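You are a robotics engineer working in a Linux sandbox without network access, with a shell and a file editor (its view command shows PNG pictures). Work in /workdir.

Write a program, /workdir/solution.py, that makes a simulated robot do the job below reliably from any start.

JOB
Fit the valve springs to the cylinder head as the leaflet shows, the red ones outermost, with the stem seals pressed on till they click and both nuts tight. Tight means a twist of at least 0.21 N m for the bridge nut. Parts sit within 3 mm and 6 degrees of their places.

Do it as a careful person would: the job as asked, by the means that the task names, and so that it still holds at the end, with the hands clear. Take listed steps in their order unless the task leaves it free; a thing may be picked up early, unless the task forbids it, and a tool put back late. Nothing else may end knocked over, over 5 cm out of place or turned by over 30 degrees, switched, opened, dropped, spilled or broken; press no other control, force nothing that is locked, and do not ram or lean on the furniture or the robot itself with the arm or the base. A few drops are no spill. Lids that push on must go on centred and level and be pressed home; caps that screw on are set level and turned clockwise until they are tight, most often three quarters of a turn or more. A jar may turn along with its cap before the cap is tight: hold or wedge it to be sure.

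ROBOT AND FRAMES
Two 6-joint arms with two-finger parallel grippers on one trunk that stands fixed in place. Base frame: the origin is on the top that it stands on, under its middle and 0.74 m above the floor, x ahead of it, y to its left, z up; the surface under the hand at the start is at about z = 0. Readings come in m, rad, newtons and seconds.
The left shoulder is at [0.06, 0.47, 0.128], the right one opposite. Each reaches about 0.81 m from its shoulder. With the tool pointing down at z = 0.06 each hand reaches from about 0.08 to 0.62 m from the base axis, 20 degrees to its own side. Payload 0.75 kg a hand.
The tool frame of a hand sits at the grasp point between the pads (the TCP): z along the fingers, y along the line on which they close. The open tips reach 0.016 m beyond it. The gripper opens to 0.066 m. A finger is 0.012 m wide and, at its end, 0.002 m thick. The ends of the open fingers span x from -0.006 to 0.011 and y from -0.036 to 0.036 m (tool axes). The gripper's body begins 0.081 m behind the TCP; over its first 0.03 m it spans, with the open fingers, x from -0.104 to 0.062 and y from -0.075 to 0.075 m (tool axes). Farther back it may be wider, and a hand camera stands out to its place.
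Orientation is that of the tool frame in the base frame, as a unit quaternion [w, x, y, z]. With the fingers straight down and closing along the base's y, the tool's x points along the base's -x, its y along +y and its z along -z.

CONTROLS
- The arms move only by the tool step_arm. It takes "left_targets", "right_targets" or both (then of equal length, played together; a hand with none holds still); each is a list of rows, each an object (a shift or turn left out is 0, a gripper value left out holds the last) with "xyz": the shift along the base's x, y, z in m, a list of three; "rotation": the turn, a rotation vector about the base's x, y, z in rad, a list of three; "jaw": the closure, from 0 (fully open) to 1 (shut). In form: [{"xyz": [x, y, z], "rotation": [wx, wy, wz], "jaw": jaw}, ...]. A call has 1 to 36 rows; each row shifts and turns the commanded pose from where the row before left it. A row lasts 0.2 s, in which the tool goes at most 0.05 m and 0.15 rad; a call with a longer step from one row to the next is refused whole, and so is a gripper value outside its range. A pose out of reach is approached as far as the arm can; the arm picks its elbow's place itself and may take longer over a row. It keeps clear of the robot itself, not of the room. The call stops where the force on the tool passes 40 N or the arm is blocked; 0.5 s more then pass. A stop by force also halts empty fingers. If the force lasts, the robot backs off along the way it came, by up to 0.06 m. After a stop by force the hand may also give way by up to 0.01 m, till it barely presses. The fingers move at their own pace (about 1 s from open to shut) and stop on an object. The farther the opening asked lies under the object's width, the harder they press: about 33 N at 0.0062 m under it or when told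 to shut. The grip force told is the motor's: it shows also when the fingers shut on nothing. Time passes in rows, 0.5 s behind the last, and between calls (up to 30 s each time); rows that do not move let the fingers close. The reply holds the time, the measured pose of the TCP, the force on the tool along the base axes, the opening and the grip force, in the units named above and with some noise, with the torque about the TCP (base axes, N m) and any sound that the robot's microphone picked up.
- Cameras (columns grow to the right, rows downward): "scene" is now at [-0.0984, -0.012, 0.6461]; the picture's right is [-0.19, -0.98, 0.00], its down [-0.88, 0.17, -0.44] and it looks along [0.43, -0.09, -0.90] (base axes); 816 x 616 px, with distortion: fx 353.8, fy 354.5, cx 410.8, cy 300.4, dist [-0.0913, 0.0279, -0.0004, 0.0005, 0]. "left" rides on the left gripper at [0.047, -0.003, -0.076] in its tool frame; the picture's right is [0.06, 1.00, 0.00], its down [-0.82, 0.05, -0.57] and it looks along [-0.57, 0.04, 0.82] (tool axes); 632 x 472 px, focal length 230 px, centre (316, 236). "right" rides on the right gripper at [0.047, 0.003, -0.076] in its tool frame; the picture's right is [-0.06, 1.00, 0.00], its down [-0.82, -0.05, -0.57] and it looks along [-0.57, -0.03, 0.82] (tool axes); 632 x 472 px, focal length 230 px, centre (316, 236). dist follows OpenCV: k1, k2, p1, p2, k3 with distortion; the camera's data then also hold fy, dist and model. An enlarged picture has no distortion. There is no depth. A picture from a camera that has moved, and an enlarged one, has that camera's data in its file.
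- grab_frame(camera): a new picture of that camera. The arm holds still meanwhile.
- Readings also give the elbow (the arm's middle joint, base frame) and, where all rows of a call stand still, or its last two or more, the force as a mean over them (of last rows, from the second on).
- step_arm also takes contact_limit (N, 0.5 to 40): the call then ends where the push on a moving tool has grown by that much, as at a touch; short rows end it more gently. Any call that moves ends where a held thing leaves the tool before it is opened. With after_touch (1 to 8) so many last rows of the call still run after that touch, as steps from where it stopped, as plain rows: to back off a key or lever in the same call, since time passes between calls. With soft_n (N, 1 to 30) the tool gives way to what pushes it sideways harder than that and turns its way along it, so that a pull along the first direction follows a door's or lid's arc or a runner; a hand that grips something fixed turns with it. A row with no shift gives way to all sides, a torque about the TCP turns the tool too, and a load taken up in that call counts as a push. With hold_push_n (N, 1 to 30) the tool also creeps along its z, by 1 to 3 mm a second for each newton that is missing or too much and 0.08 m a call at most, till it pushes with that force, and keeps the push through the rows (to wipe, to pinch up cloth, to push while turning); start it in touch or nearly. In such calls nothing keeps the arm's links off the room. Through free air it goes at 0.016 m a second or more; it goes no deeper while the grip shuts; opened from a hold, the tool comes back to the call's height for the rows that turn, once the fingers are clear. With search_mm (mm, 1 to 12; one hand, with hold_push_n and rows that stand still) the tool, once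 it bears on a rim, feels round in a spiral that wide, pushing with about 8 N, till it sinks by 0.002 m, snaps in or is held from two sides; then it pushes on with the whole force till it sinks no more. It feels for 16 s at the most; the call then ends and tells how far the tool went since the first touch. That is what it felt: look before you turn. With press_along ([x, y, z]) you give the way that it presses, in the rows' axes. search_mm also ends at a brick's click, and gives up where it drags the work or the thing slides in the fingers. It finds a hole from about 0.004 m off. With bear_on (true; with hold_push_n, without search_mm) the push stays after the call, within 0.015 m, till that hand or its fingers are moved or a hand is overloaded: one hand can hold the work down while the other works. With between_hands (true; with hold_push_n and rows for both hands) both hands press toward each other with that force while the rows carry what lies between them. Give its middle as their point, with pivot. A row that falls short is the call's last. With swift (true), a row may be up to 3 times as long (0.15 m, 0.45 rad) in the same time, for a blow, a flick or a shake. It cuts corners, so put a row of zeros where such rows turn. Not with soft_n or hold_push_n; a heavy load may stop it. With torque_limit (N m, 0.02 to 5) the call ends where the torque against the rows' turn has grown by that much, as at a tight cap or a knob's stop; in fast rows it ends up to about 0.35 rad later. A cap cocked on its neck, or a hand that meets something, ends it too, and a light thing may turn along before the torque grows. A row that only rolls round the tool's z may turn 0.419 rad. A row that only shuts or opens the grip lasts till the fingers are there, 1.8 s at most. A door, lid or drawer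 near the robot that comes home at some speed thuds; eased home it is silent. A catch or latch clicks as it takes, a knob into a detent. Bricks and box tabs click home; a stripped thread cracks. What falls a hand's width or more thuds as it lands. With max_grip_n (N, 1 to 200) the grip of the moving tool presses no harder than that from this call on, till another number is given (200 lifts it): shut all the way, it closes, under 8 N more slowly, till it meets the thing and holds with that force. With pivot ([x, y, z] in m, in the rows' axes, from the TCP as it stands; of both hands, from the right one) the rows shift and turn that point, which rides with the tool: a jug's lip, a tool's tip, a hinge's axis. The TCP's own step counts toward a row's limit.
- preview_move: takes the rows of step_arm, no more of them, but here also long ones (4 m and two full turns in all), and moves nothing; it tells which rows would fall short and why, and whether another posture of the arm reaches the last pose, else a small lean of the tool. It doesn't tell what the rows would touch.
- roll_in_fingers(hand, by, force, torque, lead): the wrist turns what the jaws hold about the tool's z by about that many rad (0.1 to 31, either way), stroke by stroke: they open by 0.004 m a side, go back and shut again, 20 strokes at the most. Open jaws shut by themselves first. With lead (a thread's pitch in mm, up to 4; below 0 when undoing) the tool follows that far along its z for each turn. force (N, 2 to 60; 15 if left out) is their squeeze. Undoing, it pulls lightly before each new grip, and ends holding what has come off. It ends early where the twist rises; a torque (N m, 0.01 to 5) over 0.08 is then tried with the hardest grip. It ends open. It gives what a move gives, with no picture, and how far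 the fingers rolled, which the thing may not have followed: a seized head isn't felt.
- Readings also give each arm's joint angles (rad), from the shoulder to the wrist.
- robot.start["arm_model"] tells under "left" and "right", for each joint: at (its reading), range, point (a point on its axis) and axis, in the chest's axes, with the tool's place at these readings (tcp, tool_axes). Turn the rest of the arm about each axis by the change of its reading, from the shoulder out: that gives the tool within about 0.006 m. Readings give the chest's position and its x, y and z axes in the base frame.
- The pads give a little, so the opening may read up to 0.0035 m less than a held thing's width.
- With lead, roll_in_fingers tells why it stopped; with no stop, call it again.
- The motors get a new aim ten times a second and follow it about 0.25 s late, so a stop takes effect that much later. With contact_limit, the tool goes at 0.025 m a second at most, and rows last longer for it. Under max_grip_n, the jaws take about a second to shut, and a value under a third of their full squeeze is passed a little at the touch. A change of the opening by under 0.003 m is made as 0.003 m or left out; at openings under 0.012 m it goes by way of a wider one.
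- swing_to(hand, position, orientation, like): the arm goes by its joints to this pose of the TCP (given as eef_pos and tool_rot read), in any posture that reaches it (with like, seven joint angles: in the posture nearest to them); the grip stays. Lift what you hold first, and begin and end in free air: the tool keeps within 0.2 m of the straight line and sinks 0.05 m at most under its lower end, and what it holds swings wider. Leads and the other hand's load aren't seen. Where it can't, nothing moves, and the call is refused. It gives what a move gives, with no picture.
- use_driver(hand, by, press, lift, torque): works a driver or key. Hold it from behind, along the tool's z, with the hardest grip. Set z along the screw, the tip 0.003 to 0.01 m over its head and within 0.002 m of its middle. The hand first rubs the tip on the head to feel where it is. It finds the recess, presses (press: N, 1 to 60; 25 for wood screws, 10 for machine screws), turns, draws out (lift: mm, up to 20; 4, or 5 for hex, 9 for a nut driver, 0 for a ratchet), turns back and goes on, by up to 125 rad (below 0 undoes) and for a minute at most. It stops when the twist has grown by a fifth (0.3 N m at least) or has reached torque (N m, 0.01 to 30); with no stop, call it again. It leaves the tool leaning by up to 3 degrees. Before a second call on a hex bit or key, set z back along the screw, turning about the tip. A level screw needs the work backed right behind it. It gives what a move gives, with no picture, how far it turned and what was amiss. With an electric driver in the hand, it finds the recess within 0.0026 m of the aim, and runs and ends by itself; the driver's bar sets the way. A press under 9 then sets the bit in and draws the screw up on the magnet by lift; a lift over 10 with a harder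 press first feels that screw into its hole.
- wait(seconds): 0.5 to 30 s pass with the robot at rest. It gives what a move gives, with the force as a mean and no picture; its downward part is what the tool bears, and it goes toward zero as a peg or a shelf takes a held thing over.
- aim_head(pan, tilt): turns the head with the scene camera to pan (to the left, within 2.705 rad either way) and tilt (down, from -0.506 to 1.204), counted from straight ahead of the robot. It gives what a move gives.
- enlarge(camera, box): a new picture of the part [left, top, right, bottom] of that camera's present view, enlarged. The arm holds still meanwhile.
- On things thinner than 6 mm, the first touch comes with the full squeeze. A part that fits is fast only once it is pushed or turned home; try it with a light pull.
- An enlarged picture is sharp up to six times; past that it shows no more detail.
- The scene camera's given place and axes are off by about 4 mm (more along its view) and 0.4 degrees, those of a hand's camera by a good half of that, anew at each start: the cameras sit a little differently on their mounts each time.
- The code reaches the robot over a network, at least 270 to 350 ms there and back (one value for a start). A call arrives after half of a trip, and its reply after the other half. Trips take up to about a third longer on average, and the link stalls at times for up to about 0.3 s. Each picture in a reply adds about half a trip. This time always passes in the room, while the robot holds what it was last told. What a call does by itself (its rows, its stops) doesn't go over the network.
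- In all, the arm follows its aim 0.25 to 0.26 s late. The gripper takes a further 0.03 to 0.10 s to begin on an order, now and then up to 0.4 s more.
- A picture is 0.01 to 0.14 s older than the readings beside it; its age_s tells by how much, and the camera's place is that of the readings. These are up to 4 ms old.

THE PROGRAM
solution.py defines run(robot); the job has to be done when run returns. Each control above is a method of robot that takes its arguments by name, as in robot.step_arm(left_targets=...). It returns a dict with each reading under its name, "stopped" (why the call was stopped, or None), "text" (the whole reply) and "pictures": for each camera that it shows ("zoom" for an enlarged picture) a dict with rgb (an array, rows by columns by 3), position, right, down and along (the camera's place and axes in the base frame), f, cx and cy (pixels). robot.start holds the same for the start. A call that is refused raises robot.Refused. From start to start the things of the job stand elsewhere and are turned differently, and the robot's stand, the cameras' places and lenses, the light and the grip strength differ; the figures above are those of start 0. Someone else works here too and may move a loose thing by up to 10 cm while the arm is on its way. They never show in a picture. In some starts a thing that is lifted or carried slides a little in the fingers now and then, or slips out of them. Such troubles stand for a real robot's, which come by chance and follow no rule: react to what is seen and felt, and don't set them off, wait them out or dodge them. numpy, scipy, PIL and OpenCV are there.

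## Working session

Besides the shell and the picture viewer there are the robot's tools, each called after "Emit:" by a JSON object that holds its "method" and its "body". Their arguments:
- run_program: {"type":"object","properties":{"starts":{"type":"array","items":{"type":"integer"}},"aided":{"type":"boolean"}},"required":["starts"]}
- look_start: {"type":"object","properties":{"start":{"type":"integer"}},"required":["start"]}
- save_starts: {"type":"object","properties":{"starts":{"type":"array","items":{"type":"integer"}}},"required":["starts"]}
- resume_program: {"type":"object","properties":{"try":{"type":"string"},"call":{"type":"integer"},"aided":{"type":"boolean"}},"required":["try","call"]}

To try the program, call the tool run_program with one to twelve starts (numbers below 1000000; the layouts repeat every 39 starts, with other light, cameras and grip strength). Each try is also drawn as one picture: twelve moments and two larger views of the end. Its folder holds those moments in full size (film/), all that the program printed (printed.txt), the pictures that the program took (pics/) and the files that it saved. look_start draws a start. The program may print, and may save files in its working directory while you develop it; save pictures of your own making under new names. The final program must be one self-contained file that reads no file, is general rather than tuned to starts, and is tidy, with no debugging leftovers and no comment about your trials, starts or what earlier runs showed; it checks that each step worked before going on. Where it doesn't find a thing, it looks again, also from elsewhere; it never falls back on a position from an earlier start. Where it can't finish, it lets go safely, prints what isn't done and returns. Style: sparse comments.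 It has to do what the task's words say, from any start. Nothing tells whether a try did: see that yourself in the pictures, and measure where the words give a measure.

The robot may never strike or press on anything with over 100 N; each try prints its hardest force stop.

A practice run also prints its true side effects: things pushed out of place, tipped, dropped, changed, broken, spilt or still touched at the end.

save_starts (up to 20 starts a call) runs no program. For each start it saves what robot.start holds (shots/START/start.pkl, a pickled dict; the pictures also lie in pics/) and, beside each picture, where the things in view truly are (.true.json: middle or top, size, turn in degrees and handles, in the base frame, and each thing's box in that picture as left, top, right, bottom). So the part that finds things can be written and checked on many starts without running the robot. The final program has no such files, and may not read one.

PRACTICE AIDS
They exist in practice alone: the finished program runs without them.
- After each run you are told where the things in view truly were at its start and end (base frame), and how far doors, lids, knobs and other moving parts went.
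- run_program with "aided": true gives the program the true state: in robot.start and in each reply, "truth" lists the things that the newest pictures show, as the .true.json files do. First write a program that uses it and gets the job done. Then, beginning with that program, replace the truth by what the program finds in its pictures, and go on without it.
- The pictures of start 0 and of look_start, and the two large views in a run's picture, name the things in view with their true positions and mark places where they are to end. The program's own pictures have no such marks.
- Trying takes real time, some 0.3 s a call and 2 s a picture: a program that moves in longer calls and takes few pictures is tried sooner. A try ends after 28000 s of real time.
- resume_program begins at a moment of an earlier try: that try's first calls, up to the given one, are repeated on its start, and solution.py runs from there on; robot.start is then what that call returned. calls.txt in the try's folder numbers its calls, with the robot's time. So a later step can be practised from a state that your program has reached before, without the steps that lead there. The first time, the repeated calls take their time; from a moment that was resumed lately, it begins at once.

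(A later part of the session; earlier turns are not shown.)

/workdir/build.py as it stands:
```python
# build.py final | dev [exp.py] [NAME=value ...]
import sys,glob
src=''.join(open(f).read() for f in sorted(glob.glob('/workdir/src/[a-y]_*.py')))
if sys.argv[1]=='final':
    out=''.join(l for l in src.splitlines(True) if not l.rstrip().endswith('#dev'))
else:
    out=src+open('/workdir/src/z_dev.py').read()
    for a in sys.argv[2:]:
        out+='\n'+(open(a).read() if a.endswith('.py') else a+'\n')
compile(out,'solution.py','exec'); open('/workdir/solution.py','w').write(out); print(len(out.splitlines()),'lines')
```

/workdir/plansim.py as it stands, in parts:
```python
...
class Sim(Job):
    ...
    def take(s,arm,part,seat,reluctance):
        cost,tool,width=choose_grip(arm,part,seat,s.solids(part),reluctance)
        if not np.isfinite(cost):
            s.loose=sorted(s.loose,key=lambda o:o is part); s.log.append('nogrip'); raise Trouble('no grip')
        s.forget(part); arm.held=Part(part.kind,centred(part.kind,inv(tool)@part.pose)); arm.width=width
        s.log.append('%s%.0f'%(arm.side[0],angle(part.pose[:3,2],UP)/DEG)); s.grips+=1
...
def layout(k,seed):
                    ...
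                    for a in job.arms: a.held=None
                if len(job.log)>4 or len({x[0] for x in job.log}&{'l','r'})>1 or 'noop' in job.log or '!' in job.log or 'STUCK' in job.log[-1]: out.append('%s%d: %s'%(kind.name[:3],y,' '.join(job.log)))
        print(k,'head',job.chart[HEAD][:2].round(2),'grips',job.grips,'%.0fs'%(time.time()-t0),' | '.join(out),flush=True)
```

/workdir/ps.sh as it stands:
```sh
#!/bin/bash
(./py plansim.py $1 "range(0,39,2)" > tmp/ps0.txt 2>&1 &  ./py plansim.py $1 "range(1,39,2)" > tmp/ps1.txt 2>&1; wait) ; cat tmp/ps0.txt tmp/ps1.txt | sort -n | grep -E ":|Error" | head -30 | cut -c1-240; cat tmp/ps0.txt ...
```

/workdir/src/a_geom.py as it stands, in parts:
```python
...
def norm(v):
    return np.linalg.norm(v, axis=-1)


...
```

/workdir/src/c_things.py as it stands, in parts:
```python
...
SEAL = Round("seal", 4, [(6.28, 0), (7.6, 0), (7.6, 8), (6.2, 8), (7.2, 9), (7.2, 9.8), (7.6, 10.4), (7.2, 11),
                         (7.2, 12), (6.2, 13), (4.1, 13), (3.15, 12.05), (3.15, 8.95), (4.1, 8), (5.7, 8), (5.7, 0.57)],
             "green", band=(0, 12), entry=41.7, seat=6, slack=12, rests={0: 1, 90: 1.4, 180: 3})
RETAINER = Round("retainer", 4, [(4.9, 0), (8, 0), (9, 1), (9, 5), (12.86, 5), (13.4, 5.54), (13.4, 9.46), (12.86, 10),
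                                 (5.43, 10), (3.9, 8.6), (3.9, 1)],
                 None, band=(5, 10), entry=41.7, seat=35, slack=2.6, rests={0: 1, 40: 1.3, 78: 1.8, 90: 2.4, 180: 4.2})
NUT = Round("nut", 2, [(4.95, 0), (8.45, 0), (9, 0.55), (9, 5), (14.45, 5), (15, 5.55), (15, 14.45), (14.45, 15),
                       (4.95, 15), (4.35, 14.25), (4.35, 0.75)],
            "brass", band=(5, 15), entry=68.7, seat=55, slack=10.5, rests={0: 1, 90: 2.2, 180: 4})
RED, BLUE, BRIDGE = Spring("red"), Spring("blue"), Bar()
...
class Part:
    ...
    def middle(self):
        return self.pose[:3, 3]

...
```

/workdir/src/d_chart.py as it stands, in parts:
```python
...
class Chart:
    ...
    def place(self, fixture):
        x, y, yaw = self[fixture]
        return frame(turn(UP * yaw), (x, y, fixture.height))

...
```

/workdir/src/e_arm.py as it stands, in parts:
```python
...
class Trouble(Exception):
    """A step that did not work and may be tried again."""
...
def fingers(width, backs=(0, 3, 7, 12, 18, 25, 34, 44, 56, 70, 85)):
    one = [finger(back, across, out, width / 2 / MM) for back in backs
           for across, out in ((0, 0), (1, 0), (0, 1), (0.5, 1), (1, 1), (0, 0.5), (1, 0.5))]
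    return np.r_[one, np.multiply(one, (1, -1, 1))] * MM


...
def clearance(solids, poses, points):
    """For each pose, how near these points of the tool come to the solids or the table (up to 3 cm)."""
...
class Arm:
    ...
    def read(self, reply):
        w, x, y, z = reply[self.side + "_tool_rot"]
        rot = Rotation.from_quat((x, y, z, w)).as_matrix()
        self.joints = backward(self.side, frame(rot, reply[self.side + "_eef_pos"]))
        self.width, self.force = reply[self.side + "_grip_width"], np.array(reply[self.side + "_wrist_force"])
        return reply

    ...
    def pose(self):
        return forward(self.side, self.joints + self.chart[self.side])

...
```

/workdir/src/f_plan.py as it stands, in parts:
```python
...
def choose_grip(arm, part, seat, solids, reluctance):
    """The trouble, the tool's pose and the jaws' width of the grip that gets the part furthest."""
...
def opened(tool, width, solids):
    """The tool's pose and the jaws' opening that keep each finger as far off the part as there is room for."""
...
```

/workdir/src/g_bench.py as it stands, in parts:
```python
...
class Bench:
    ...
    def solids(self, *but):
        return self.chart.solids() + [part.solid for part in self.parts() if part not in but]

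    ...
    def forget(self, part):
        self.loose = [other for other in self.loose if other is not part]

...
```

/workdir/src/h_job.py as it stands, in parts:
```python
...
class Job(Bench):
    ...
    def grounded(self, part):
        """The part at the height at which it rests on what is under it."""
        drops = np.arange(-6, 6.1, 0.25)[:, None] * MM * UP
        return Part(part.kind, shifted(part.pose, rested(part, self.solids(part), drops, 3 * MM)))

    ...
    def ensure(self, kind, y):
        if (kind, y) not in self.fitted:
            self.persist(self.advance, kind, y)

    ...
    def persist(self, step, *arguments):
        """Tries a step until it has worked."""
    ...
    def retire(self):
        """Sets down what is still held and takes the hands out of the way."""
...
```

Emit:
{"method": "run_program", "body": {"starts": [118,79], "aided": true}}

```text
start 118: the program ran to its end; ended at 65 s after 41 calls; force stops 0; side effects: none; picture: runs/033_start118/film.png
truly, at the start (base frame, m): red valve spring middle [0.426, 0.19, 0.013], turned -90.0 degrees; spring retainer middle [0.478, -0.315, 0.005], turned 137.0 degrees; blue valve spring middle [0.356, 0.182, 0.034], turned -107.0 degrees; spring retainer middle [0.367, -0.219, 0.008], turned -65.0 degrees; blue valve spring middle [0.289, 0.195, 0.034], turned 176.0 degrees; spring retainer middle [0.29, -0.316, 0.019], turned 171.0 degrees; red valve spring middle [0.344, 0.134, 0.034], turned 1.0 degrees; spring retainer middle [0.302, -0.472, 0.019], turned -23.0 degrees; spring bridge middle [0.424, -0.335, 0.019], turned -90.0 degrees; stem seal middle [0.405, 0.145, 0.007], turned -50.0 degrees; stem seal middle [0.33, 0.268, 0.021], turned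 100.0 degrees; stem seal middle [0.269, 0.311, 0.007], turned 12.0 degrees; stem seal middle [0.307, 0.101, 0.007], turned -104.0 degrees; bridge nut middle [0.253, -0.504, 0.008], turned -18.0 degrees; bridge nut middle [0.363, -0.441, 0.022], turned 130.0 degrees; spring board middle [0.335, 0.236, 0.01], turned -91.0 degrees
truly, at the end (base frame, m): red valve spring middle [0.426, 0.19, 0.013], turned -90.0 degrees; spring retainer middle [0.478, -0.315, 0.005], turned 137.0 degrees; blue valve spring middle [0.356, 0.182, 0.034], turned -107.0 degrees; spring retainer middle [0.367, -0.219, 0.008], turned -65.0 degrees; blue valve spring middle [0.289, 0.195, 0.034], turned 176.0 degrees; spring retainer middle [0.29, -0.316, 0.019], turned 171.0 degrees; red valve spring middle [0.344, 0.134, 0.034], turned 1.0 degrees; spring retainer middle [0.302, -0.472, 0.019], turned -23.0 degrees; spring bridge middle [0.424, -0.335, 0.019], turned -90.0 degrees; stem seal middle [0.405, 0.145, 0.007], turned -50.0 degrees; stem seal middle [0.33, 0.268, 0.021], turned 100.0 degrees; stem seal middle [0.269, 0.311, 0.007], turned 12.0 degrees; stem seal middle [0.307, 0.101, 0.007], turned -104.0 degrees; bridge nut middle [0.253, -0.504, 0.008], turned -18.0 degrees; bridge nut middle [0.363, -0.441, 0.022], turned 130.0 degrees; spring board middle [0.335, 0.236, 0.01], turned -91.0 degrees
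line 1911, in ensure
    self.persist(self.advance, kind, y)
    ~~~~~~~~~~~~^^^^^^^^^^^^^^^^^^^^^^^
  File "solution.py", line 1999, in persist
    checkpoint(self, "%s_%s_%d" % (step.__name__[:3], "".join(str(getattr(a, "name", a))[:4].strip() for a in arguments), attempt))  #dev
    ~~~~~~~~~~^^^^^^^^^^^^^^^^^^^^^^^^^^^^^^^^^^^^^^^^^^^^^^^^^^^^^^^^^^^^^^^^^^^^^^^^^^^^^^^^^^^^^^^^^^^^^^^^^^^^^^^^^^^^^^^^^^^^^
  File "solution.py", line 2132, in checkpoint
    with open("cp_%s.pkl" % name, "wb") as f: _Pick(f, 2).dump((job, _D["n"], extra))
                                              ~~~~~~~~~~~~~~~~^^^^^^^^^^^^^^^^^^^^^^^
AttributeError: Can't get local object 'experiment.<locals>.take'

start 79: the program ran to its end; ended at 66 s after 41 calls; force stops 0; side effects: none; picture: runs/033_start79/film.png
truly, at the start (base frame, m): red valve spring middle [0.426, 0.19, 0.013], turned -90.0 degrees; spring retainer middle [0.478, -0.315, 0.005], turned 137.0 degrees; blue valve spring middle [0.356, 0.182, 0.034], turned -107.0 degrees; spring retainer middle [0.367, -0.219, 0.008], turned -65.0 degrees; blue valve spring middle [0.289, 0.195, 0.034], turned 176.0 degrees; spring retainer middle [0.29, -0.316, 0.019], turned 171.0 degrees; red valve spring middle [0.344, 0.134, 0.034], turned 1.0 degrees; spring retainer middle [0.302, -0.472, 0.019], turned -23.0 degrees; spring bridge middle [0.424, -0.335, 0.019], turned -90.0 degrees; stem seal middle [0.405, 0.145, 0.007], turned -50.0 degrees; stem seal middle [0.33, 0.268, 0.021], turned 100.0 degrees; stem seal middle [0.269, 0.311, 0.007], turned 12.0 degrees; stem seal middle [0.307, 0.101, 0.007], turned -104.0 degrees; bridge nut middle [0.253, -0.504, 0.008], turned -18.0 degrees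; bridge nut middle [0.363, -0.441, 0.022], turned 130.0 degrees; spring board middle [0.335, 0.236, 0.01], turned -91.0 degrees
truly, at the end (base frame, m): red valve spring middle [0.426, 0.19, 0.013], turned -90.0 degrees; spring retainer middle [0.478, -0.315, 0.005], turned 137.0 degrees; blue valve spring middle [0.356, 0.182, 0.034], turned -107.0 degrees; spring retainer middle [0.367, -0.219, 0.008], turned -65.0 degrees; blue valve spring middle [0.289, 0.195, 0.034], turned 176.0 degrees; spring retainer middle [0.29, -0.316, 0.019], turned 171.0 degrees; red valve spring middle [0.344, 0.134, 0.034], turned 1.0 degrees; spring retainer middle [0.302, -0.472, 0.019], turned -23.0 degrees; spring bridge middle [0.424, -0.335, 0.019], turned -90.0 degrees; stem seal middle [0.405, 0.145, 0.007], turned -50.0 degrees; stem seal middle [0.33, 0.268, 0.021], turned 100.0 degrees; stem seal middle [0.269, 0.311, 0.007], turned 12.0 degrees; stem seal middle [0.307, 0.101, 0.007], turned -104.0 degrees; bridge nut middle [0.253, -0.504, 0.008], turned -18.0 degrees; bridge nut middle [0.363, -0.441, 0.022], turned 130.0 degrees; spring board middle [0.335, 0.236, 0.01], turned -91.0 degrees
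line 1911, in ensure
    self.persist(self.advance, kind, y)
    ~~~~~~~~~~~~^^^^^^^^^^^^^^^^^^^^^^^
  File "solution.py", line 1999, in persist
    checkpoint(self, "%s_%s_%d" % (step.__name__[:3], "".join(str(getattr(a, "name", a))[:4].strip() for a in arguments), attempt))  #dev
    ~~~~~~~~~~^^^^^^^^^^^^^^^^^^^^^^^^^^^^^^^^^^^^^^^^^^^^^^^^^^^^^^^^^^^^^^^^^^^^^^^^^^^^^^^^^^^^^^^^^^^^^^^^^^^^^^^^^^^^^^^^^^^^^
  File "solution.py", line 2132, in checkpoint
    with open("cp_%s.pkl" % name, "wb") as f: _Pick(f, 2).dump((job, _D["n"], extra))
                                              ~~~~~~~~~~~~~~~~^^^^^^^^^^^^^^^^^^^^^^^
AttributeError: Can't get local object 'experiment.<locals>.take'
```

```bash
cd /workdir; cat > exp/e51.py <<'E'
_take = Job.take
def _forced(job, arm, part, seat, reluctance):
    Job.take = _take
    arm.shunned.append(choose_grip(arm, job.grounded(part), seat, job.solids(part), reluctance)[1])
    raise Trouble("forced")
Job.take = _forced
def experiment(robot):
    job = Job(robot)
    job.persist(job.prepare)
    seals = [p for p in job.loose if p.kind is SEAL]
    first = min(seals, key=lambda p: norm(p.middle[:2] - (0.307, 0.101)))
    job.loose = [first] + [p for p in job.loose if p.kind is not SEAL]
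    try:
        job.ensure(SEAL, 75)
        print("ok")
    except Stuck as e:
        print("stuck", e)
    job.retire()
E
./py build.py dev exp/e51.py
python3 - <<'E'
s=open('/workdir/plansim.py').read()
s=s.replace("        s.forget(part); arm.held=Part(","""        t2,op=opened(tool,width,s.solids(part))
        if op<width+0.0115: s.log.append('NARROW%.0f/%.1f/%.1f'%((op-width)*1e3,clearance(s.solids(part),tool[None],fingers(width+0.012))[0]*1e3,clearance(s.solids(part),t2[None],fingers(op))[0]*1e3))
        s.forget(part); arm.held=Part(""")
s=s.replace("or '!' in job.log","or '!' in job.log or any('NARROW' in x for x in job.log)")
open('/workdir/plansim.py','w').write(s)
E
./ps.sh 2 > tmp/ps_out.txt; cat tmp/ps0.txt tmp/ps1.txt | grep -oE "[a-z]{3}-?[0-9]+: [^|]*(NARROW|STUCK|nogrip)[^|]*" | cut -c1-150
```

```text
2178 lines
ret25: NARROW10/0.7/1.4 r31 L15
ret-75: NARROW9/-0.3/1.2 r31 L8 
bri0: NARROW9/-0.1/1.8 r41 L0
nut-113: NARROW11/0.4/1.9 r90 (41,-44) r90 L45
nut-113: NARROW11/0.2/1.2 r63 L22
blu-25: NARROW11/0.4/1.1 l90 L53 
ret25: NARROW10/0.7/1.4 r31 L15
sea75: NARROW9/-1.1/1.2 l0 L0
ret-25: NARROW10/0.4/1.1 r32 L15
sea-75: NARROW6/-1.6/0.9 l90 L53
sea25: NARROW9/-1.2/0.4 l0 L15 
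sea75: NARROW8/-1.3/-1.3 l90 (14,13) l90 L53 
ret75: nogrip ! ! r0 L7 
ret-75: nogrip ! ! nogrip ! ! nogrip ! ! nogrip ! ! STUCK no grip
sea75: NARROW9/-0.1/0.9 l90 (41,44) l90 L53
sea25: NARROW10/0.6/1.8 l0 L0
sea-75: NARROW10/0.6/2.1 l92 (42,44) l90 L53 
sea75: NARROW10/0.8/2.3 l0 L0 
blu25: NARROW11/0.3/1.7 l0 L7
sea-25: NARROW10/0.9/1.6 l180 (10,-11) r90 L45 
red75: NARROW11/0.4/1.1 l90 L52
sea-25: NARROW9/-2.3/0.5 l0 L30
blu-25: NARROW5/-1.6/1.3 l90 L53 
bri0: NARROW9/-1.0/2.0 r0 L0
ret25: NARROW10/0.7/1.4 r72 L30
ret25: NARROW9/0.3/2.2 r72 (14,-13) r40 L30
blu25: NARROW11/0.7/1.4 l90 L52
```

Emit:
{"method": "run_program", "body": {"starts": [118,79], "aided": true}}

```text
start 118: the program ran to its end; ended at 232 s after 127 calls; force stops 0; side effects: none; picture: runs/034_start118/film.png
truly, at the start (base frame, m): red valve spring middle [0.426, 0.19, 0.013], turned -90.0 degrees; spring retainer middle [0.478, -0.315, 0.005], turned 137.0 degrees; blue valve spring middle [0.356, 0.182, 0.034], turned -107.0 degrees; spring retainer middle [0.367, -0.219, 0.008], turned -65.0 degrees; blue valve spring middle [0.289, 0.195, 0.034], turned 176.0 degrees; spring retainer middle [0.29, -0.316, 0.019], turned 171.0 degrees; red valve spring middle [0.344, 0.134, 0.034], turned 1.0 degrees; spring retainer middle [0.302, -0.472, 0.019], turned -23.0 degrees; spring bridge middle [0.424, -0.335, 0.019], turned -90.0 degrees; stem seal middle [0.405, 0.145, 0.007], turned -50.0 degrees; stem seal middle [0.33, 0.268, 0.021], turned 100.0 degrees; stem seal middle [0.269, 0.311, 0.007], turned 12.0 degrees; stem seal middle [0.307, 0.101, 0.007], turned -104.0 degrees; bridge nut middle [0.253, -0.504, 0.008], turned -18.0 degrees; bridge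 nut middle [0.363, -0.441, 0.022], turned 130.0 degrees; spring board middle [0.335, 0.236, 0.01], turned -91.0 degrees
truly, at the end (base frame, m): red valve spring middle [0.426, 0.19, 0.013], turned -90.0 degrees; spring retainer middle [0.478, -0.315, 0.005], turned 137.0 degrees; blue valve spring middle [0.356, 0.182, 0.034], turned -107.0 degrees; spring retainer middle [0.367, -0.219, 0.008], turned -65.0 degrees; blue valve spring middle [0.289, 0.195, 0.034], turned 176.0 degrees; spring retainer middle [0.29, -0.316, 0.019], turned 171.0 degrees; red valve spring middle [0.142, 0.131, 0.02], turned 1.0 degrees; spring retainer middle [0.302, -0.472, 0.019], turned -23.0 degrees; spring bridge middle [0.424, -0.335, 0.019], turned -90.0 degrees; stem seal middle [0.405, 0.145, 0.007], turned -50.0 degrees; stem seal middle [0.33, 0.268, 0.021], turned 100.0 degrees; stem seal middle [0.269, 0.311, 0.007], turned 12.0 degrees; stem seal middle [0.325, 0.025, 0.086], turned 3.0 degrees; bridge nut middle [0.253, -0.504, 0.008], turned -18.0 degrees; bridge nut middle [0.363, -0.441, 0.022], turned 130.0 degrees; retainer board middle [0.365, -0.365, 0.011], turned -90.0 degrees
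ok

start 79: the program ran to its end; ended at 256 s after 144 calls; force stops 0; side effects: none; picture: runs/034_start79/film.png
truly, at the start (base frame, m): red valve spring middle [0.426, 0.19, 0.013], turned -90.0 degrees; spring retainer middle [0.478, -0.315, 0.005], turned 137.0 degrees; blue valve spring middle [0.356, 0.182, 0.034], turned -107.0 degrees; spring retainer middle [0.367, -0.219, 0.008], turned -65.0 degrees; blue valve spring middle [0.289, 0.195, 0.034], turned 176.0 degrees; spring retainer middle [0.29, -0.316, 0.019], turned 171.0 degrees; red valve spring middle [0.344, 0.134, 0.034], turned 1.0 degrees; spring retainer middle [0.302, -0.472, 0.019], turned -23.0 degrees; spring bridge middle [0.424, -0.335, 0.019], turned -90.0 degrees; stem seal middle [0.405, 0.145, 0.007], turned -50.0 degrees; stem seal middle [0.33, 0.268, 0.021], turned 100.0 degrees; stem seal middle [0.269, 0.311, 0.007], turned 12.0 degrees; stem seal middle [0.307, 0.101, 0.007], turned -104.0 degrees; bridge nut middle [0.253, -0.504, 0.008], turned -18.0 degrees; bridge nut middle [0.363, -0.441, 0.022], turned 130.0 degrees; spring board middle [0.335, 0.236, 0.01], turned -91.0 degrees
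truly, at the end (base frame, m): red valve spring middle [0.426, 0.19, 0.013], turned -90.0 degrees; spring retainer middle [0.478, -0.315, 0.005], turned 137.0 degrees; blue valve spring middle [0.356, 0.182, 0.034], turned -107.0 degrees; spring retainer middle [0.367, -0.219, 0.008], turned -65.0 degrees; blue valve spring middle [0.289, 0.195, 0.034], turned 176.0 degrees; spring retainer middle [0.29, -0.316, 0.019], turned 171.0 degrees; red valve spring middle [0.144, 0.131, 0.02], turned -31.0 degrees; spring retainer middle [0.302, -0.472, 0.019], turned -23.0 degrees; spring bridge middle [0.424, -0.335, 0.019], turned -90.0 degrees; stem seal middle [0.405, 0.145, 0.007], turned -50.0 degrees; stem seal middle [0.33, 0.268, 0.021], turned 100.0 degrees; stem seal middle [0.269, 0.311, 0.007], turned 12.0 degrees; stem seal middle [0.325, 0.025, 0.086], turned 29.0 degrees; bridge nut middle [0.253, -0.504, 0.008], turned -18.0 degrees; bridge nut middle [0.363, -0.441, 0.022], turned 130.0 degrees; retainer board middle [0.365, -0.365, 0.011], turned -90.0 degrees
ok
```

```bash
cd /workdir; grep -h STUCK tmp/ps0.txt tmp/ps1.txt | cut -c1-300; for k in 118 79; do echo == $k; grep -E "TROUBLE|grip |plays|miss|closed|first|rest cost" runs/034_start$k/log.txt | cut -c1-140; done
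k=$(grep -h STUCK tmp/ps0.txt tmp/ps1.txt | head -1 | cut -d' ' -f1); cat > tmp/t2.py <<E
from plansim import *
job=layout($k,2)
print([ (f.name,job.chart.place(f)[:2,3].round(3)) for f in job.chart.known])
for p in job.loose:
    if p.kind in (RETAINER,NUT,BRIDGE): print(p, p.pose[:3,2].round(2))
E
./py tmp/t2.py
```

```text
1 head [ 0.33 -0.05] grips 16 25s sea-75: l0 (19,0) r0 L0 | sea25: NARROW9/-1.2/0.4 l0 L15 | sea75: NARROW8/-1.3/-1.3 l90 (14,13) l90 L53 | ret75: nogrip ! ! r0 L7 | ret-75: nogrip ! ! nogrip ! ! nogrip ! ! nogrip ! ! STUCK no grip
== 118
  45    82   grip seal tilt 90 lean 40 [ 3.1  0.  14.5] cost 5.6 [1.  4.  4.6 inf]
  45    82 TROUBLE forced
  52    92   grip seal tilt 90 lean 40 [ 3.1  0.  14.5] cost 7.2 [1.  4.6 5.2 inf]
  52    92   grip seal tilt 90 lean 30 [ 3.5  0.  12.8] cost 1.4 [inf inf 4.8 inf]
  52    92   first red spring 0.28 [340.3 133.4 34.7] t2
  56    96   grip red spring tilt 0 lean 0 [ 3.5  0.  24.8] cost 0.0 [0.  3.6 inf]
  60   107   miss [ 0.6   0.68 -0.53  1.21  4.6   3.61]
  61   108   closed 24.2 force [ 0.5 -0.3  4.9]
  63   110   rest cost 3.0 (red spring 0.00 [140.0 130.0 20.0] t0, 'lean 1')
  73   126   grip seal tilt 90 lean 30 [ 3.5  0.  15.8] cost 1.5 [inf inf 5.4 inf]
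  80   143   miss [-0.45  0.36 -0.51  0.31 -2.3   2.22]
  81   144   closed 12.5 force [ 0.3 -0.6 -0.2]
  83   146   rest cost 6.0 (seal 0.00 [370.0 410.0 7.6] t90, 'lean 5')
  93   166   grip seal tilt 90 lean 38 [ 3.1  0.  13. ] cost 0.5 [1.  6.3 6.4 inf]
  98   180   miss [-0.99 -0.17  0.03 -1.54 -5.96  1.16]
  99   181   closed 14.4 force [1.  0.4 2.3]
== 79
  45    80   grip seal tilt 90 lean 40 [ 3.1  0.  14.5] cost 5.4 [1.  4.  4.6 inf]
  45    80 TROUBLE forced
  52    90   grip seal tilt 90 lean 40 [ 3.1  0.  14.5] cost 7.4 [1.  4.6 5.2 inf]
  52    90   grip seal tilt 90 lean 30 [ 3.5  0.  12.8] cost 1.4 [inf inf 4.8 inf]
  52    90   first red spring 0.36 [339.7 132.5 34.0] t0
  56    95   grip red spring tilt 0 lean 0 [ 3.5  0.  22.8] cost 0.0 [0.  3.6 inf]
  62   108   miss [-0.42  0.13  0.55 -1.84  1.71 -2.18]
  63   110   closed 25.0 force [ 3.5 -3.7 -0.4]
  65   112   rest cost 3.0 (red spring 0.00 [140.0 130.0 20.0] t0, 'lean 0')
  75   128   grip seal tilt 90 lean 30 [ 3.5  0.  12.8] cost 1.3 [inf inf 5.4 inf]
  79   140   miss [ 0.75 -0.25  0.15 -4.58  1.3   6.25]
  80   141   closed 12.6 force [-0.5  1.   1.8]
  82   143   rest cost 6.1 (seal 0.00 [370.0 410.0 7.6] t90, 'lean 7')
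  92   163   grip seal tilt 90 lean 38 [ 3.1  0.  13. ] cost 0.5 [1.  6.3 6.4 inf]
  97   176   miss [-0.46  0.11 -0.4  -0.93 -0.38 -0.2 ]
  98   178   closed 14.5 force [ 0.8  0.4 -0.5]
 121   217 TROUBLE a seal did not go on
[('head', array([ 0.33 , -0.048])), ('spring board', array([0.339, 0.236])), ('retainer board', array([ 0.372, -0.323])), ('leaflet', array([0.536, 0.031]))]
nut 0.00 [363.0 -441.0 22.0] t0 [0. 0. 1.]
nut 0.00 [203.0 -417.4 7.5] t0 [0. 0. 1.]
retainer 0.00 [368.0 -219.0 8.0] t28 [-0.45 -0.14  0.88]
retainer 0.00 [564.6 -265.0 5.0] t0 [0. 0. 1.]
retainer 0.00 [396.0 -506.2 5.0] t0 [0. 0. 1.]
retainer 0.00 [290.0 -316.0 19.0] t0 [0. 0. 1.]
bridge 0.00 [424.0 -335.0 19.0] t0 [0. 0. 1.]
```

```bash
cd /workdir; ./py build.py dev; df -h /workdir | tail -1
```

```text
2159 lines
/dev/vda        252G   16G   66G  20% /
```

Emit:
{"method": "run_program", "body": {"starts": [86,87,89,90,91,94,95,99], "aided": true}}

```text
start 86: the program ran to its end; ended at 1441 s after 754 calls; force stops 0; side effects: none; picture: runs/035_start86/film.png
truly, at the start (base frame, m): red valve spring middle [0.314, 0.162, 0.02], turned 61.0 degrees; spring retainer middle [0.17, -0.308, 0.005], turned -173.0 degrees; blue valve spring middle [0.188, 0.301, 0.034], turned -127.0 degrees; spring retainer middle [0.17, -0.364, 0.005], turned -73.0 degrees; blue valve spring middle [0.178, 0.114, 0.013], turned -21.0 degrees; spring retainer middle [0.243, -0.4, 0.019], turned 17.0 degrees; red valve spring middle [0.27, 0.162, 0.034], turned -90.0 degrees; spring retainer middle [0.377, -0.295, 0.005], turned 174.0 degrees; spring bridge middle [0.32, -0.365, 0.019], turned -90.0 degrees; stem seal middle [0.253, 0.28, 0.021], turned -108.0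 degrees; stem seal middle [0.309, 0.355, 0.007], turned -48.0 degrees; stem seal middle [0.228, 0.209, 0.021], turned 93.0 degrees; stem seal middle [0.166, 0.214, 0.007], turned 57.0 degrees; bridge nut middle [0.226, -0.485, 0.022], turned 154.0 degrees; bridge nut middle [0.369, -0.45, 0.008], turned -1.0 degrees; valve spring leaflet middle [0.523, -0.06, 0.133], turned -89.0 degrees
truly, at the end (base frame, m): red valve spring middle [0.225, 0.026, 0.092], turned 41.0 degrees; spring retainer middle [0.225, 0.026, 0.112], turned -54.0 degrees; blue valve spring middle [0.225, -0.025, 0.092], turned -135.0 degrees; spring retainer middle [0.225, -0.024, 0.112], turned -76.0 degrees; blue valve spring middle [0.225, -0.075, 0.092], turned 33.0 degrees; spring retainer middle [0.225, -0.075, 0.112], turned 64.0 degrees; red valve spring middle [0.225, -0.125, 0.092], turned -140.0 degrees; spring retainer middle [0.225, -0.124, 0.112], turned 174.0 degrees; spring bridge middle [0.225, -0.05, 0.122], turned -90.0 degrees; bridge nut middle [0.225, -0.163, 0.134], turned 144.0 degrees; bridge nut middle [0.225, 0.063, 0.134], turned 18.0 degrees; retainer board middle [0.265, -0.365, 0.011], turned -90.0 degrees; spring board middle [0.24, 0.24, 0.01], turned -90.0 degrees
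All parts are fitted and both nuts are tight.

start 87: the program ran to its end; ended at 1499 s after 762 calls; force stops 0; side effects: none; picture: runs/035_start87/film.png
truly, at the start (base frame, m): red valve spring middle [0.417, 0.293, 0.02], turned -114.0 degrees; spring retainer middle [0.276, -0.241, 0.019], turned 74.0 degrees; blue valve spring middle [0.281, 0.179, 0.034], turned -4.0 degrees; spring retainer middle [0.481, -0.35, 0.005], turned 6.0 degrees; blue valve spring middle [0.267, 0.295, 0.02], turned -15.0 degrees; spring retainer middle [0.248, -0.332, 0.005], turned -89.0 degrees; red valve spring middle [0.374, 0.106, 0.019], turned 55.0 degrees; spring retainer middle [0.353, -0.331, 0.019], turned -83.0 degrees; spring bridge middle [0.41, -0.348, 0.019], turned -87.0 degrees; stem seal middle [0.322, 0.157, 0.021], turned -177.0 degrees; stem seal middle [0.392, 0.34, 0.021], turned -130.0 degrees; stem seal middle [0.414, 0.195, 0.007], turned 105.0 degrees; stem seal middle [0.429, 0.252, 0.007], turned -4.0 degrees; bridge nut middle [0.477, -0.282, 0.008], turned -31.0 degrees; bridge nut middle [0.363, -0.407, 0.022], turned -23.0 degrees; twin head middle [0.325, -0.05, 0.071], turned -90.0 degrees
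truly, at the end (base frame, m): red valve spring middle [0.325, -0.124, 0.092], turned -124.0 degrees; spring retainer middle [0.326, 0.025, 0.112], turned 120.0 degrees; blue valve spring middle [0.325, -0.025, 0.092], turned -18.0 degrees; spring retainer middle [0.326, -0.125, 0.112], turned 49.0 degrees; blue valve spring middle [0.325, -0.075, 0.092], turned -67.0 degrees; red valve spring middle [0.325, 0.025, 0.092], turned 178.0 degrees; spring bridge middle [0.325, -0.051, 0.122], turned -90.0 degrees; stem seal middle [0.325, -0.125, 0.085], turned -101.0 degrees; stem seal middle [0.325, -0.075, 0.085], turned -147.0 degrees; bridge nut middle [0.325, -0.163, 0.134], turned -139.0 degrees; bridge nut middle [0.325, 0.063, 0.135], turned 33.0 degrees; retainer board middle [0.355, -0.351, 0.011], turned -87.0 degrees; spring board middle [0.34, 0.24, 0.01], turned -90.0 degrees
All parts are fitted and both nuts are tight.

start 89: the program ran to its end; ended at 1635 s after 865 calls; force stops 0; side effects: none; picture: runs/035_start89/film.png
truly, at the start (base frame, m): red valve spring middle [0.238, 0.372, 0.034], turned 77.0 degrees; spring retainer middle [0.169, -0.218, 0.005], turned 153.0 degrees; blue valve spring middle [0.254, 0.221, 0.02], turned -162.0 degrees; spring retainer middle [0.149, -0.327, 0.005], turned -153.0 degrees; blue valve spring middle [0.167, 0.294, 0.02], turned 118.0 degrees; spring retainer middle [0.371, -0.358, 0.005], turned -127.0 degrees; red valve spring middle [0.325, 0.354, 0.013], turned -87.0 degrees; spring retainer middle [0.355, -0.261, 0.008], turned 51.0 degrees; spring bridge middle [0.382, -0.179, 0.016], turned -168.0 degrees; stem seal middle [0.314, 0.275, 0.007], turned -112.0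 degrees; stem seal middle [0.309, 0.422, 0.007], turned 167.0 degrees; stem seal middle [0.271, 0.457, 0.007], turned 3.0 degrees; stem seal middle [0.195, 0.36, 0.021], turned -33.0 degrees; bridge nut middle [0.267, -0.257, 0.022], turned -166.0 degrees; bridge nut middle [0.267, -0.321, 0.022], turned 78.0 degrees; retainer board middle [0.265, -0.265, 0.011], turned -90.0 degrees
truly, at the end (base frame, m): red valve spring middle [0.226, -0.025, 0.092], turned 33.0 degrees; spring retainer middle [0.225, 0.126, 0.112], turned -149.0 degrees; blue valve spring middle [0.225, 0.025, 0.092], turned -155.0 degrees; spring retainer middle [0.225, 0.076, 0.112], turned -17.0 degrees; blue valve spring middle [0.225, 0.076, 0.092], turned 108.0 degrees; spring retainer middle [0.225, 0.025, 0.112], turned -65.0 degrees; red valve spring middle [0.224, 0.125, 0.092], turned 42.0 degrees; spring retainer middle [0.225, -0.026, 0.112], turned 108.0 degrees; spring bridge middle [0.225, 0.049, 0.122], turned -90.0 degrees; bridge nut middle [0.225, 0.163, 0.134], turned 168.0 degrees; bridge nut middle [0.225, -0.063, 0.134], turned 54.0 degrees; spring board middle [0.24, 0.34, 0.01], turned -90.0 degrees; retainer board middle [0.265, -0.265, 0.011], turned -90.0 degrees
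All parts are fitted and both nuts are tight.

start 90: the program ran to its end; ended at 1536 s after 802 calls; force stops 0; side effects: none; picture: runs/035_start90/film.png
truly, at the start (base frame, m): red valve spring middle [0.395, 0.122, 0.02], turned 78.0 degrees; spring retainer middle [0.363, -0.246, 0.019], turned -54.0 degrees; blue valve spring middle [0.396, 0.26, 0.02], turned 102.0 degrees; spring retainer middle [0.351, -0.315, 0.019], turned -57.0 degrees; blue valve spring middle [0.314, 0.203, 0.034], turned -3.0 degrees; spring retainer middle [0.474, -0.463, 0.005], turned -145.0 degrees; red valve spring middle [0.244, 0.14, 0.013], turned 100.0 degrees; spring retainer middle [0.468, -0.343, 0.005], turned 34.0 degrees; spring bridge middle [0.42, -0.365, 0.019], turned -90.0 degrees; stem seal middle [0.332, 0.103, 0.007], turned -80.0 degrees; stem seal middle [0.41, 0.221, 0.007], turned -45.0 degrees; stem seal middle [0.31, 0.293, 0.021], turned -173.0 degrees; stem seal middle [0.348, 0.23, 0.021], turned -79.0 degrees; bridge nut middle [0.36, -0.45, 0.022], turned -64.0 degrees; bridge nut middle [0.254, -0.436, 0.008], turned -37.0 degrees; spring board middle [0.325, 0.232, 0.01], turned -81.0 degrees
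truly, at the end (base frame, m): red valve spring middle [0.325, -0.125, 0.092], turned 82.0 degrees; spring retainer middle [0.325, 0.025, 0.112], turned -56.0 degrees; blue valve spring middle [0.325, -0.025, 0.092], turned 54.0 degrees; blue valve spring middle [0.325, -0.075, 0.092], turned -35.0 degrees; spring retainer middle [0.325, -0.125, 0.112], turned -100.0 degrees; red valve spring middle [0.325, 0.025, 0.092], turned -136.0 degrees; spring bridge middle [0.325, -0.051, 0.122], turned -90.0 degrees; stem seal middle [0.325, -0.075, 0.085], turned 81.0 degrees; bridge nut middle [0.325, 0.063, 0.134], turned 23.0 degrees; bridge nut middle [0.325, -0.163, 0.134], turned -47.0 degrees; retainer board middle [0.365, -0.365, 0.011], turned -90.0 degrees; spring board middle [0.325, 0.232, 0.01], turned -81.0 degrees
All parts are fitted and both nuts are tight.

start 91: the program ran to its end; ended at 1580 s after 832 calls; force stops 0; side effects: none; picture: runs/035_start91/film.png
truly, at the start (base frame, m): red valve spring middle [0.379, 0.28, 0.034], turned -22.0 degrees; spring retainer middle [0.351, -0.22, 0.008], turned 6.0 degrees; blue valve spring middle [0.246, 0.321, 0.013], turned -91.0 degrees; spring retainer middle [0.349, -0.348, 0.019], turned 28.0 degrees; blue valve spring middle [0.371, 0.199, 0.034], turned -90.0 degrees; spring retainer middle [0.268, -0.51, 0.005], turned 4.0 degrees; red valve spring middle [0.327, 0.155, 0.034], turned 8.0 degrees; spring retainer middle [0.451, -0.258, 0.012], turned 109.0 degrees; spring bridge middle [0.476, -0.422, 0.015], turned 64.0 degrees; stem seal middle [0.328, 0.338, 0.007], turned 118.0 degrees; stem seal middle [0.334, 0.271, 0.021], turned -71.0 degrees; stem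 seal middle [0.412, 0.159, 0.007], turned 84.0 degrees; stem seal middle [0.288, 0.124, 0.021], turned 139.0 degrees; bridge nut middle [0.276, -0.306, 0.014], turned -116.0 degrees; twin head middle [0.325, -0.05, 0.071], turned -90.0 degrees; spring board middle [0.341, 0.224, 0.01], turned -90.0 degrees
truly, at the end (base frame, m): red valve spring middle [0.325, 0.026, 0.092], turned -48.0 degrees; spring retainer middle [0.326, 0.026, 0.112], turned -96.0 degrees; blue valve spring middle [0.325, -0.025, 0.092], turned -105.0 degrees; spring retainer middle [0.325, -0.025, 0.112], turned 67.0 degrees; blue valve spring middle [0.325, -0.075, 0.092], turned -124.0 degrees; red valve spring middle [0.325, -0.125, 0.092], turned -48.0 degrees; spring retainer middle [0.325, -0.125, 0.112], turned 141.0 degrees; spring bridge middle [0.326, -0.05, 0.122], turned 90.0 degrees; stem seal middle [0.325, -0.125, 0.085], turned -57.0 degrees; stem seal middle [0.325, -0.075, 0.085], turned 110.0 degrees; bridge nut middle [0.325, 0.063, 0.134], turned 61.0 degrees; bridge nut middle [0.325, -0.163, 0.134], turned -124.0 degrees; retainer board middle [0.365, -0.365, 0.011], turned -90.0 degrees; spring board middle [0.341, 0.225, 0.01], turned -90.0 degrees
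All parts are fitted and both nuts are tight.

start 94: the program ran to its end; ended at 965 s after 573 calls; force stops 0; side effects: none; picture: runs/035_start94/film.png
truly, at the start (base frame, m): red valve spring middle [0.431, 0.169, 0.013], turned 102.0 degrees; spring retainer middle [0.479, -0.453, 0.005], turned -176.0 degrees; blue valve spring middle [0.314, 0.391, 0.013], turned -16.0 degrees; spring retainer middle [0.338, -0.306, 0.019], turned -6.0 degrees; blue valve spring middle [0.346, 0.222, 0.034], turned 69.0 degrees; spring retainer middle [0.248, -0.488, 0.005], turned -47.0 degrees; red valve spring middle [0.25, 0.199, 0.013], turned 93.0 degrees; spring retainer middle [0.261, -0.273, 0.005], turned -6.0 degrees; spring bridge middle [0.412, -0.363, 0.019], turned -95.0 degrees; stem seal middle [0.388, 0.304, 0.021], turned -139.0 degrees; stem seal middle [0.336, 0.266, 0.021], turned -33.0 degrees; stem seal middle [0.267, 0.263, 0.007], turned 65.0 degrees; stem seal middle [0.349, 0.32, 0.021], turned -18.0 degrees; bridge nut middle [0.26, -0.375, 0.015], turned 98.0 degrees; twin head middle [0.325, -0.05, 0.071], turned -90.0 degrees; spring board middle [0.34, 0.24, 0.01], turned -90.0 degrees
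truly, at the end (base frame, m): red valve spring middle [0.326, 0.025, 0.092], turned 13.0 degrees; spring retainer middle [0.326, -0.125, 0.112], turned -131.0 degrees; blue valve spring middle [0.325, -0.025, 0.092], turned 43.0 degrees; spring retainer middle [0.325, -0.075, 0.112], turned 40.0 degrees; blue valve spring middle [0.325, -0.075, 0.092], turned 61.0 degrees; red valve spring middle [0.326, -0.125, 0.092], turned -91.0 degrees; spring retainer middle [0.326, 0.025, 0.112], turned 19.0 degrees; spring bridge middle [0.325, -0.05, 0.122], turned -90.0 degrees; stem seal middle [0.325, -0.125, 0.085], turned -132.0 degrees; stem seal middle [0.325, -0.025, 0.085], turned -58.0 degrees; stem seal middle [0.325, 0.025, 0.085], turned 6.0 degrees; stem seal middle [0.325, -0.075, 0.085], turned -58.0 degrees; bridge nut middle [0.26, -0.375, 0.015], turned 98.0 degrees; bridge nut middle [0.347, -0.44, 0.022], turned 94.0 degrees; retainer board middle [0.357, -0.358, 0.011], turned -95.0 degrees; spring board middle [0.34, 0.24, 0.01], turned -90.0 degrees
Stopped: there is no room for the right hand.
Not done: 2 x nut not fitted, 2 x nut not tight.

start 95: the program ran to its end; ended at 1531 s after 791 calls; force stops 0; side effects: none; picture: runs/035_start95/film.png
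truly, at the start (base frame, m): red valve spring middle [0.156, 0.163, 0.013], turned 89.0 degrees; spring retainer middle [0.247, -0.284, 0.019], turned -55.0 degrees; blue valve spring middle [0.167, 0.38, 0.013], turned 40.0 degrees; spring retainer middle [0.168, -0.306, 0.005], turned -4.0 degrees; blue valve spring middle [0.271, 0.243, 0.034], turned -157.0 degrees; spring retainer middle [0.204, -0.507, 0.012], turned 172.0 degrees; red valve spring middle [0.141, 0.296, 0.013], turned 87.0 degrees; spring retainer middle [0.376, -0.258, 0.005], turned 5.0 degrees; spring bridge middle [0.367, -0.399, 0.017], turned -2.0 degrees; stem seal middle [0.228, 0.207, 0.021], turned -86.0 degrees; stem seal middle [0.229, 0.262, 0.021], turned -15.0 degrees; stem seal middle [0.331, 0.193, 0.007], turned -132.0 degrees; stem seal middle [0.23, 0.14, 0.021], turned 56.0 degrees; bridge nut middle [0.213, -0.45, 0.022], turned -90.0 degrees; bridge nut middle [0.38, -0.459, 0.008], turned -106.0 degrees; retainer board middle [0.265, -0.365, 0.011], turned -90.0 degrees
truly, at the end (base frame, m): red valve spring middle [0.225, -0.124, 0.092], turned -75.0 degrees; spring retainer middle [0.224, -0.025, 0.112], turned -26.0 degrees; blue valve spring middle [0.225, -0.026, 0.092], turned 30.0 degrees; spring retainer middle [0.225, 0.025, 0.112], turned 113.0 degrees; blue valve spring middle [0.225, -0.074, 0.092], turned 177.0 degrees; spring retainer middle [0.224, -0.124, 0.112], turned -31.0 degrees; red valve spring middle [0.225, 0.025, 0.092], turned 71.0 degrees; spring retainer middle [0.225, -0.075, 0.112], turned 6.0 degrees; spring bridge middle [0.225, -0.05, 0.122], turned 90.0 degrees; bridge nut middle [0.225, -0.163, 0.134], turned -97.0 degrees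; bridge nut middle [0.225, 0.063, 0.134], turned -40.0 degrees; retainer board middle [0.265, -0.365, 0.011], turned -90.0 degrees; spring board middle [0.24, 0.24, 0.01], turned -90.0 degrees
All parts are fitted and both nuts are tight.

start 99: the program ran to its end; ended at 1454 s after 774 calls; force stops 0; side effects: none; picture: runs/035_start99/film.png
truly, at the start (base frame, m): red valve spring middle [0.365, 0.244, 0.034], turned -94.0 degrees; spring retainer middle [0.375, -0.25, 0.019], turned -144.0 degrees; blue valve spring middle [0.341, 0.339, 0.02], turned 16.0 degrees; spring retainer middle [0.313, -0.225, 0.008], turned 27.0 degrees; blue valve spring middle [0.33, 0.19, 0.034], turned 35.0 degrees; spring retainer middle [0.387, -0.364, 0.019], turned -106.0 degrees; red valve spring middle [0.405, 0.193, 0.02], turned -11.0 degrees; spring retainer middle [0.386, -0.311, 0.019], turned -158.0 degrees; spring bridge middle [0.48, -0.418, 0.015], turned -74.0 degrees; stem seal middle [0.396, 0.331, 0.007], turned 179.0 degrees; stem seal middle [0.409, 0.258, 0.007], turned -39.0 degrees; stem seal middle [0.249, 0.296, 0.007], turned 36.0 degrees; stem seal middle [0.29, 0.214, 0.021], turned -112.0 degrees; bridge nut middle [0.246, -0.454, 0.008], turned 98.0 degrees; bridge nut middle [0.283, -0.344, 0.01], turned -83.0 degrees; retainer board middle [0.375, -0.373, 0.011], turned -93.0 degrees
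truly, at the end (base frame, m): red valve spring middle [0.324, -0.125, 0.092], turned -156.0 degrees; spring retainer middle [0.324, 0.024, 0.112], turned -114.0 degrees; blue valve spring middle [0.325, -0.025, 0.092], turned -16.0 degrees; spring retainer middle [0.324, -0.126, 0.112], turned -122.0 degrees; blue valve spring middle [0.325, -0.075, 0.092], turned -7.0 degrees; spring retainer middle [0.325, -0.024, 0.112], turned -64.0 degrees; red valve spring middle [0.324, 0.025, 0.092], turned -25.0 degrees; spring retainer middle [0.325, -0.075, 0.112], turned -142.0 degrees; spring bridge middle [0.325, -0.051, 0.122], turned 90.0 degrees; stem seal middle [0.325, -0.075, 0.085], turned -153.0 degrees; stem seal middle [0.325, -0.125, 0.085], turned -82.0 degrees; bridge nut middle [0.325, -0.163, 0.134], turned 108.0 degrees; bridge nut middle [0.325, 0.063, 0.134], turned 149.0 degrees; retainer board middle [0.375, -0.373, 0.011], turned -93.0 degrees; spring board middle [0.333, 0.22, 0.01], turned -94.0 degrees
All parts are fitted and both nuts are tight.
```

```bash
cd /workdir; for k in 86 87 89 90 91 94 95 99; do echo == $k; grep -E "TROUBLE|thud|crack|REFUSED|Error|first " runs/035_start$k/log.txt | cut -c1-140 | head -14; done; grep -n "found nut" runs/035_start94/log.txt; tail -60 runs/035_start94/log.txt | cut -c1-150 | grep -v checkpoint | head -50
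```

```text
== 86
 372   653 TROUBLE a retainer does not sit right
== 87
== 89
 449   762 TROUBLE there is no room to grip a retainer
== 90
 166   313 TROUBLE a seal did not go on
== 91
== 94
 497   865 TROUBLE there is no room for the right hand
 505   875 TROUBLE there is no room for the right hand
 513   885 TROUBLE there is no room for the right hand
 521   896 TROUBLE there is no room for the right hand
 529   906 TROUBLE there is no room for the right hand
 537   917 TROUBLE there is no room for the right hand
 545   928 TROUBLE there is no room for the right hand
 553   938 TROUBLE there is no room for the right hand
 561   948 TROUBLE there is no room for the right hand
 569   958 TROUBLE there is no room for the right hand
== 95
== 99
47:  41    67   found nut 0.21 [266.9 -373.0 14.7] t90
48:  41    67   found nut 0.15 [353.8 -438.3 21.6] t0
 539   920       > step r 1 [0. 0. 0.] 0.31212121212121224  pos [ 232.8 -389.5   77.1] F [1.9 2.3 1. ] w 45.6   
 540   922       > step r 5 [ 3.2  1.  33.5]  pos [ 231.1 -390.6  104.9] F [-0.6  0.5 -3. ] w 45.6   
 540   922 ##### advance nut 113 attempt 6
 541   923       > step r 1 [0. 0. 0.] 0.24242424242424243  pos [ 231.5 -390.8  105.3] F [ 0.3 -0.6 -2.4] w 50.4   
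 542   924       > step r 3 [ -3.3   0.2 -33.9]  pos [ 232.9 -390.    78.8] F [0.6 0.7 2.1] w 50.4   
 543   924   sight retainer board 0.51 13 [-0.15 -0.08  0.2  -0.    0.08  0.03]
 544   924   recheck nut 0.28 [267.7 -373.2 15.4] t90 moved [-0.04 -0.13 -0.16]
 544   924   over seat [ -62.34 -438.05 -119.12] tilt 90.4
 544   924   grip nut tilt 90 lean 47 [ 4.02  0.   13.32] cost 2.7 [1.1 inf 9.5 inf]
 544   924   plays 4.500000000000001 6.0 [[ 0.76  1.51  2.26  3.01]
 [13.81 13.25 12.7  12.18]]
 545   928       > step r 1 [0. 0. 0.] 0.38636363636363635  pos [ 233.  -390.4   77.9] F [1.8 0.5 1. ] w 40.5   
 545   928 TROUBLE there is no room for the right hand
 546   929       > step l 1 [0. 0. 0.] 0.025757575757575868  pos [246.5 464.3 299.9] F [-0.9 -0.4 -0.7] w 64.2   
 547   930       > step r 1 [0. 0. 0.] 0.3257575757575758  pos [ 232.9 -389.9   77.4] F [2.4 1.3 0.9] w 44.4   
 548   932       > step r 5 [ 4.2  0.9 34.3]  pos [ 232.  -391.   105.8] F [-1.1 -0.4 -2.9] w 44.4   
 548   932 ##### advance nut 113 attempt 7
 549   933       > step r 1 [0. 0. 0.] 0.24242424242424243  pos [ 232.1 -390.9  106.7] F [-0.4  0.3 -1.3] w 50.4   
 550   934       > step r 3 [ -3.8  -0.2 -34.9]  pos [ 232.9 -389.4   78.4] F [0.3 0.1 2.2] w 50.4   
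 551   934   sight retainer board 0.50 13 [-0.12 -0.05 -0.   -0.02  0.08 -0.  ]
 552   934   recheck nut 0.28 [267.7 -373.4 15.4] t90 moved [-0.07 -0.11  0.04]
 552   934   over seat [ -62.4  -438.16 -119.08] tilt 90.4
 552   934   grip nut tilt 90 lean 47 [ 4.02  0.   14.82] cost 2.9 [1.  inf 9.5 inf]
 553   938       > step r 1 [0. 0. 0.] 0.36363636363636376  pos [ 232.5 -389.9   77.3] F [ 0.5 -0.2  0.3] w 41.4   
 553   938 TROUBLE there is no room for the right hand
 554   939       > step l 1 [0. 0. 0.] 0.0  pos [246.7 464.4 300. ] F [-0.1 -0.8  0. ] w 64.2   
 555   940       > step r 1 [0. 0. 0.] 0.31212121212121224  pos [ 231.8 -390.    76.5] F [ 0.7 -0.7 -0.2] w 45.6   
 556   942       > step r 5 [ 3.   0.5 33.8]  pos [ 231.2 -390.5  105.2] F [-0.6 -0.2 -2.4] w 45.6   
 556   942 ##### advance nut 113 attempt 8
 557   943       > step r 1 [0. 0. 0.] 0.24242424242424243  pos [ 231.2 -390.7  106.2] F [-0.2 -0.9 -1.6] w 50.4   
 558   944       > step r 3 [ -3.6  -0.1 -34.3]  pos [ 232.7 -389.    78.5] F [0.7 0.  2.6] w 50.4   
 559   944   sight retainer board 0.52 13 [ 0.04 -0.14  0.13 -0.03  0.05 -0.05]
 560   944   recheck nut 0.27 [267.9 -373.5 15.2] t90 moved [ 0.22 -0.11 -0.25]
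 560   944   over seat [ -62.18 -438.26 -119.33] tilt 90.3
 560   944   grip nut tilt 90 lean 47 [ 4.02  0.   14.82] cost 2.9 [1.  inf 9.5 inf]
 561   948       > step r 1 [0. 0. 0.] 0.36363636363636376  pos [ 232.3 -389.4   77.8] F [ 1.9 -0.1  0.5] w 41.4   
 561   948 TROUBLE there is no room for the right hand
 562   949       > step l 1 [0. 0. 0.] 0.0  pos [246.7 464.4 300. ] F [-0.4 -0.1 -0.6] w 64.2   
 563   950       > step r 1 [0. 0. 0.] 0.31212121212121224  pos [ 232.7 -389.2   77.2] F [1.9 1.3 1.8] w 45.6   
 564   952       > step r 5 [ 4.3  0.4 34.4]  pos [ 231.8 -390.   105.2] F [ 0.  -0.1 -2.9] w 45.6   
 564   952 ##### advance nut 113 attempt 9
 565   953       > step r 1 [0. 0. 0.] 0.24242424242424243  pos [ 232.7 -389.9  106.1] F [ 0.  -0.7 -1.3] w 50.4   
 566   954       > step r 3 [ -3.4  -1.8 -34.5]  pos [ 232.9 -389.9   77.3] F [0.5 0.7 2. ] w 50.4   
 567   954   sight retainer board 0.49 13 [-0.38 -0.14  0.31  0.    0.06  0.03]
 568   954   recheck nut 0.26 [267.4 -373.5 15.6] t90 moved [-0.49 -0.06  0.39]
 568   954   over seat [ -62.67 -438.32 -118.94] tilt 90.4
 568   954   grip nut tilt 90 lean 47 [ 4.02  0.   13.32] cost 2.9 [1.1 inf 9.5 inf]
 568   954   plays 4.500000000000001 6.0 [[ 0.7   1.45  2.2   2.95]
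 [13.8  13.23 12.69 12.17]]
 569   958       > step r 1 [0. 0. 0.] 0.38636363636363635  pos [ 232.2 -390.3   75.7] F [ 0.3 -0.6  0.3] w 40.5   
```

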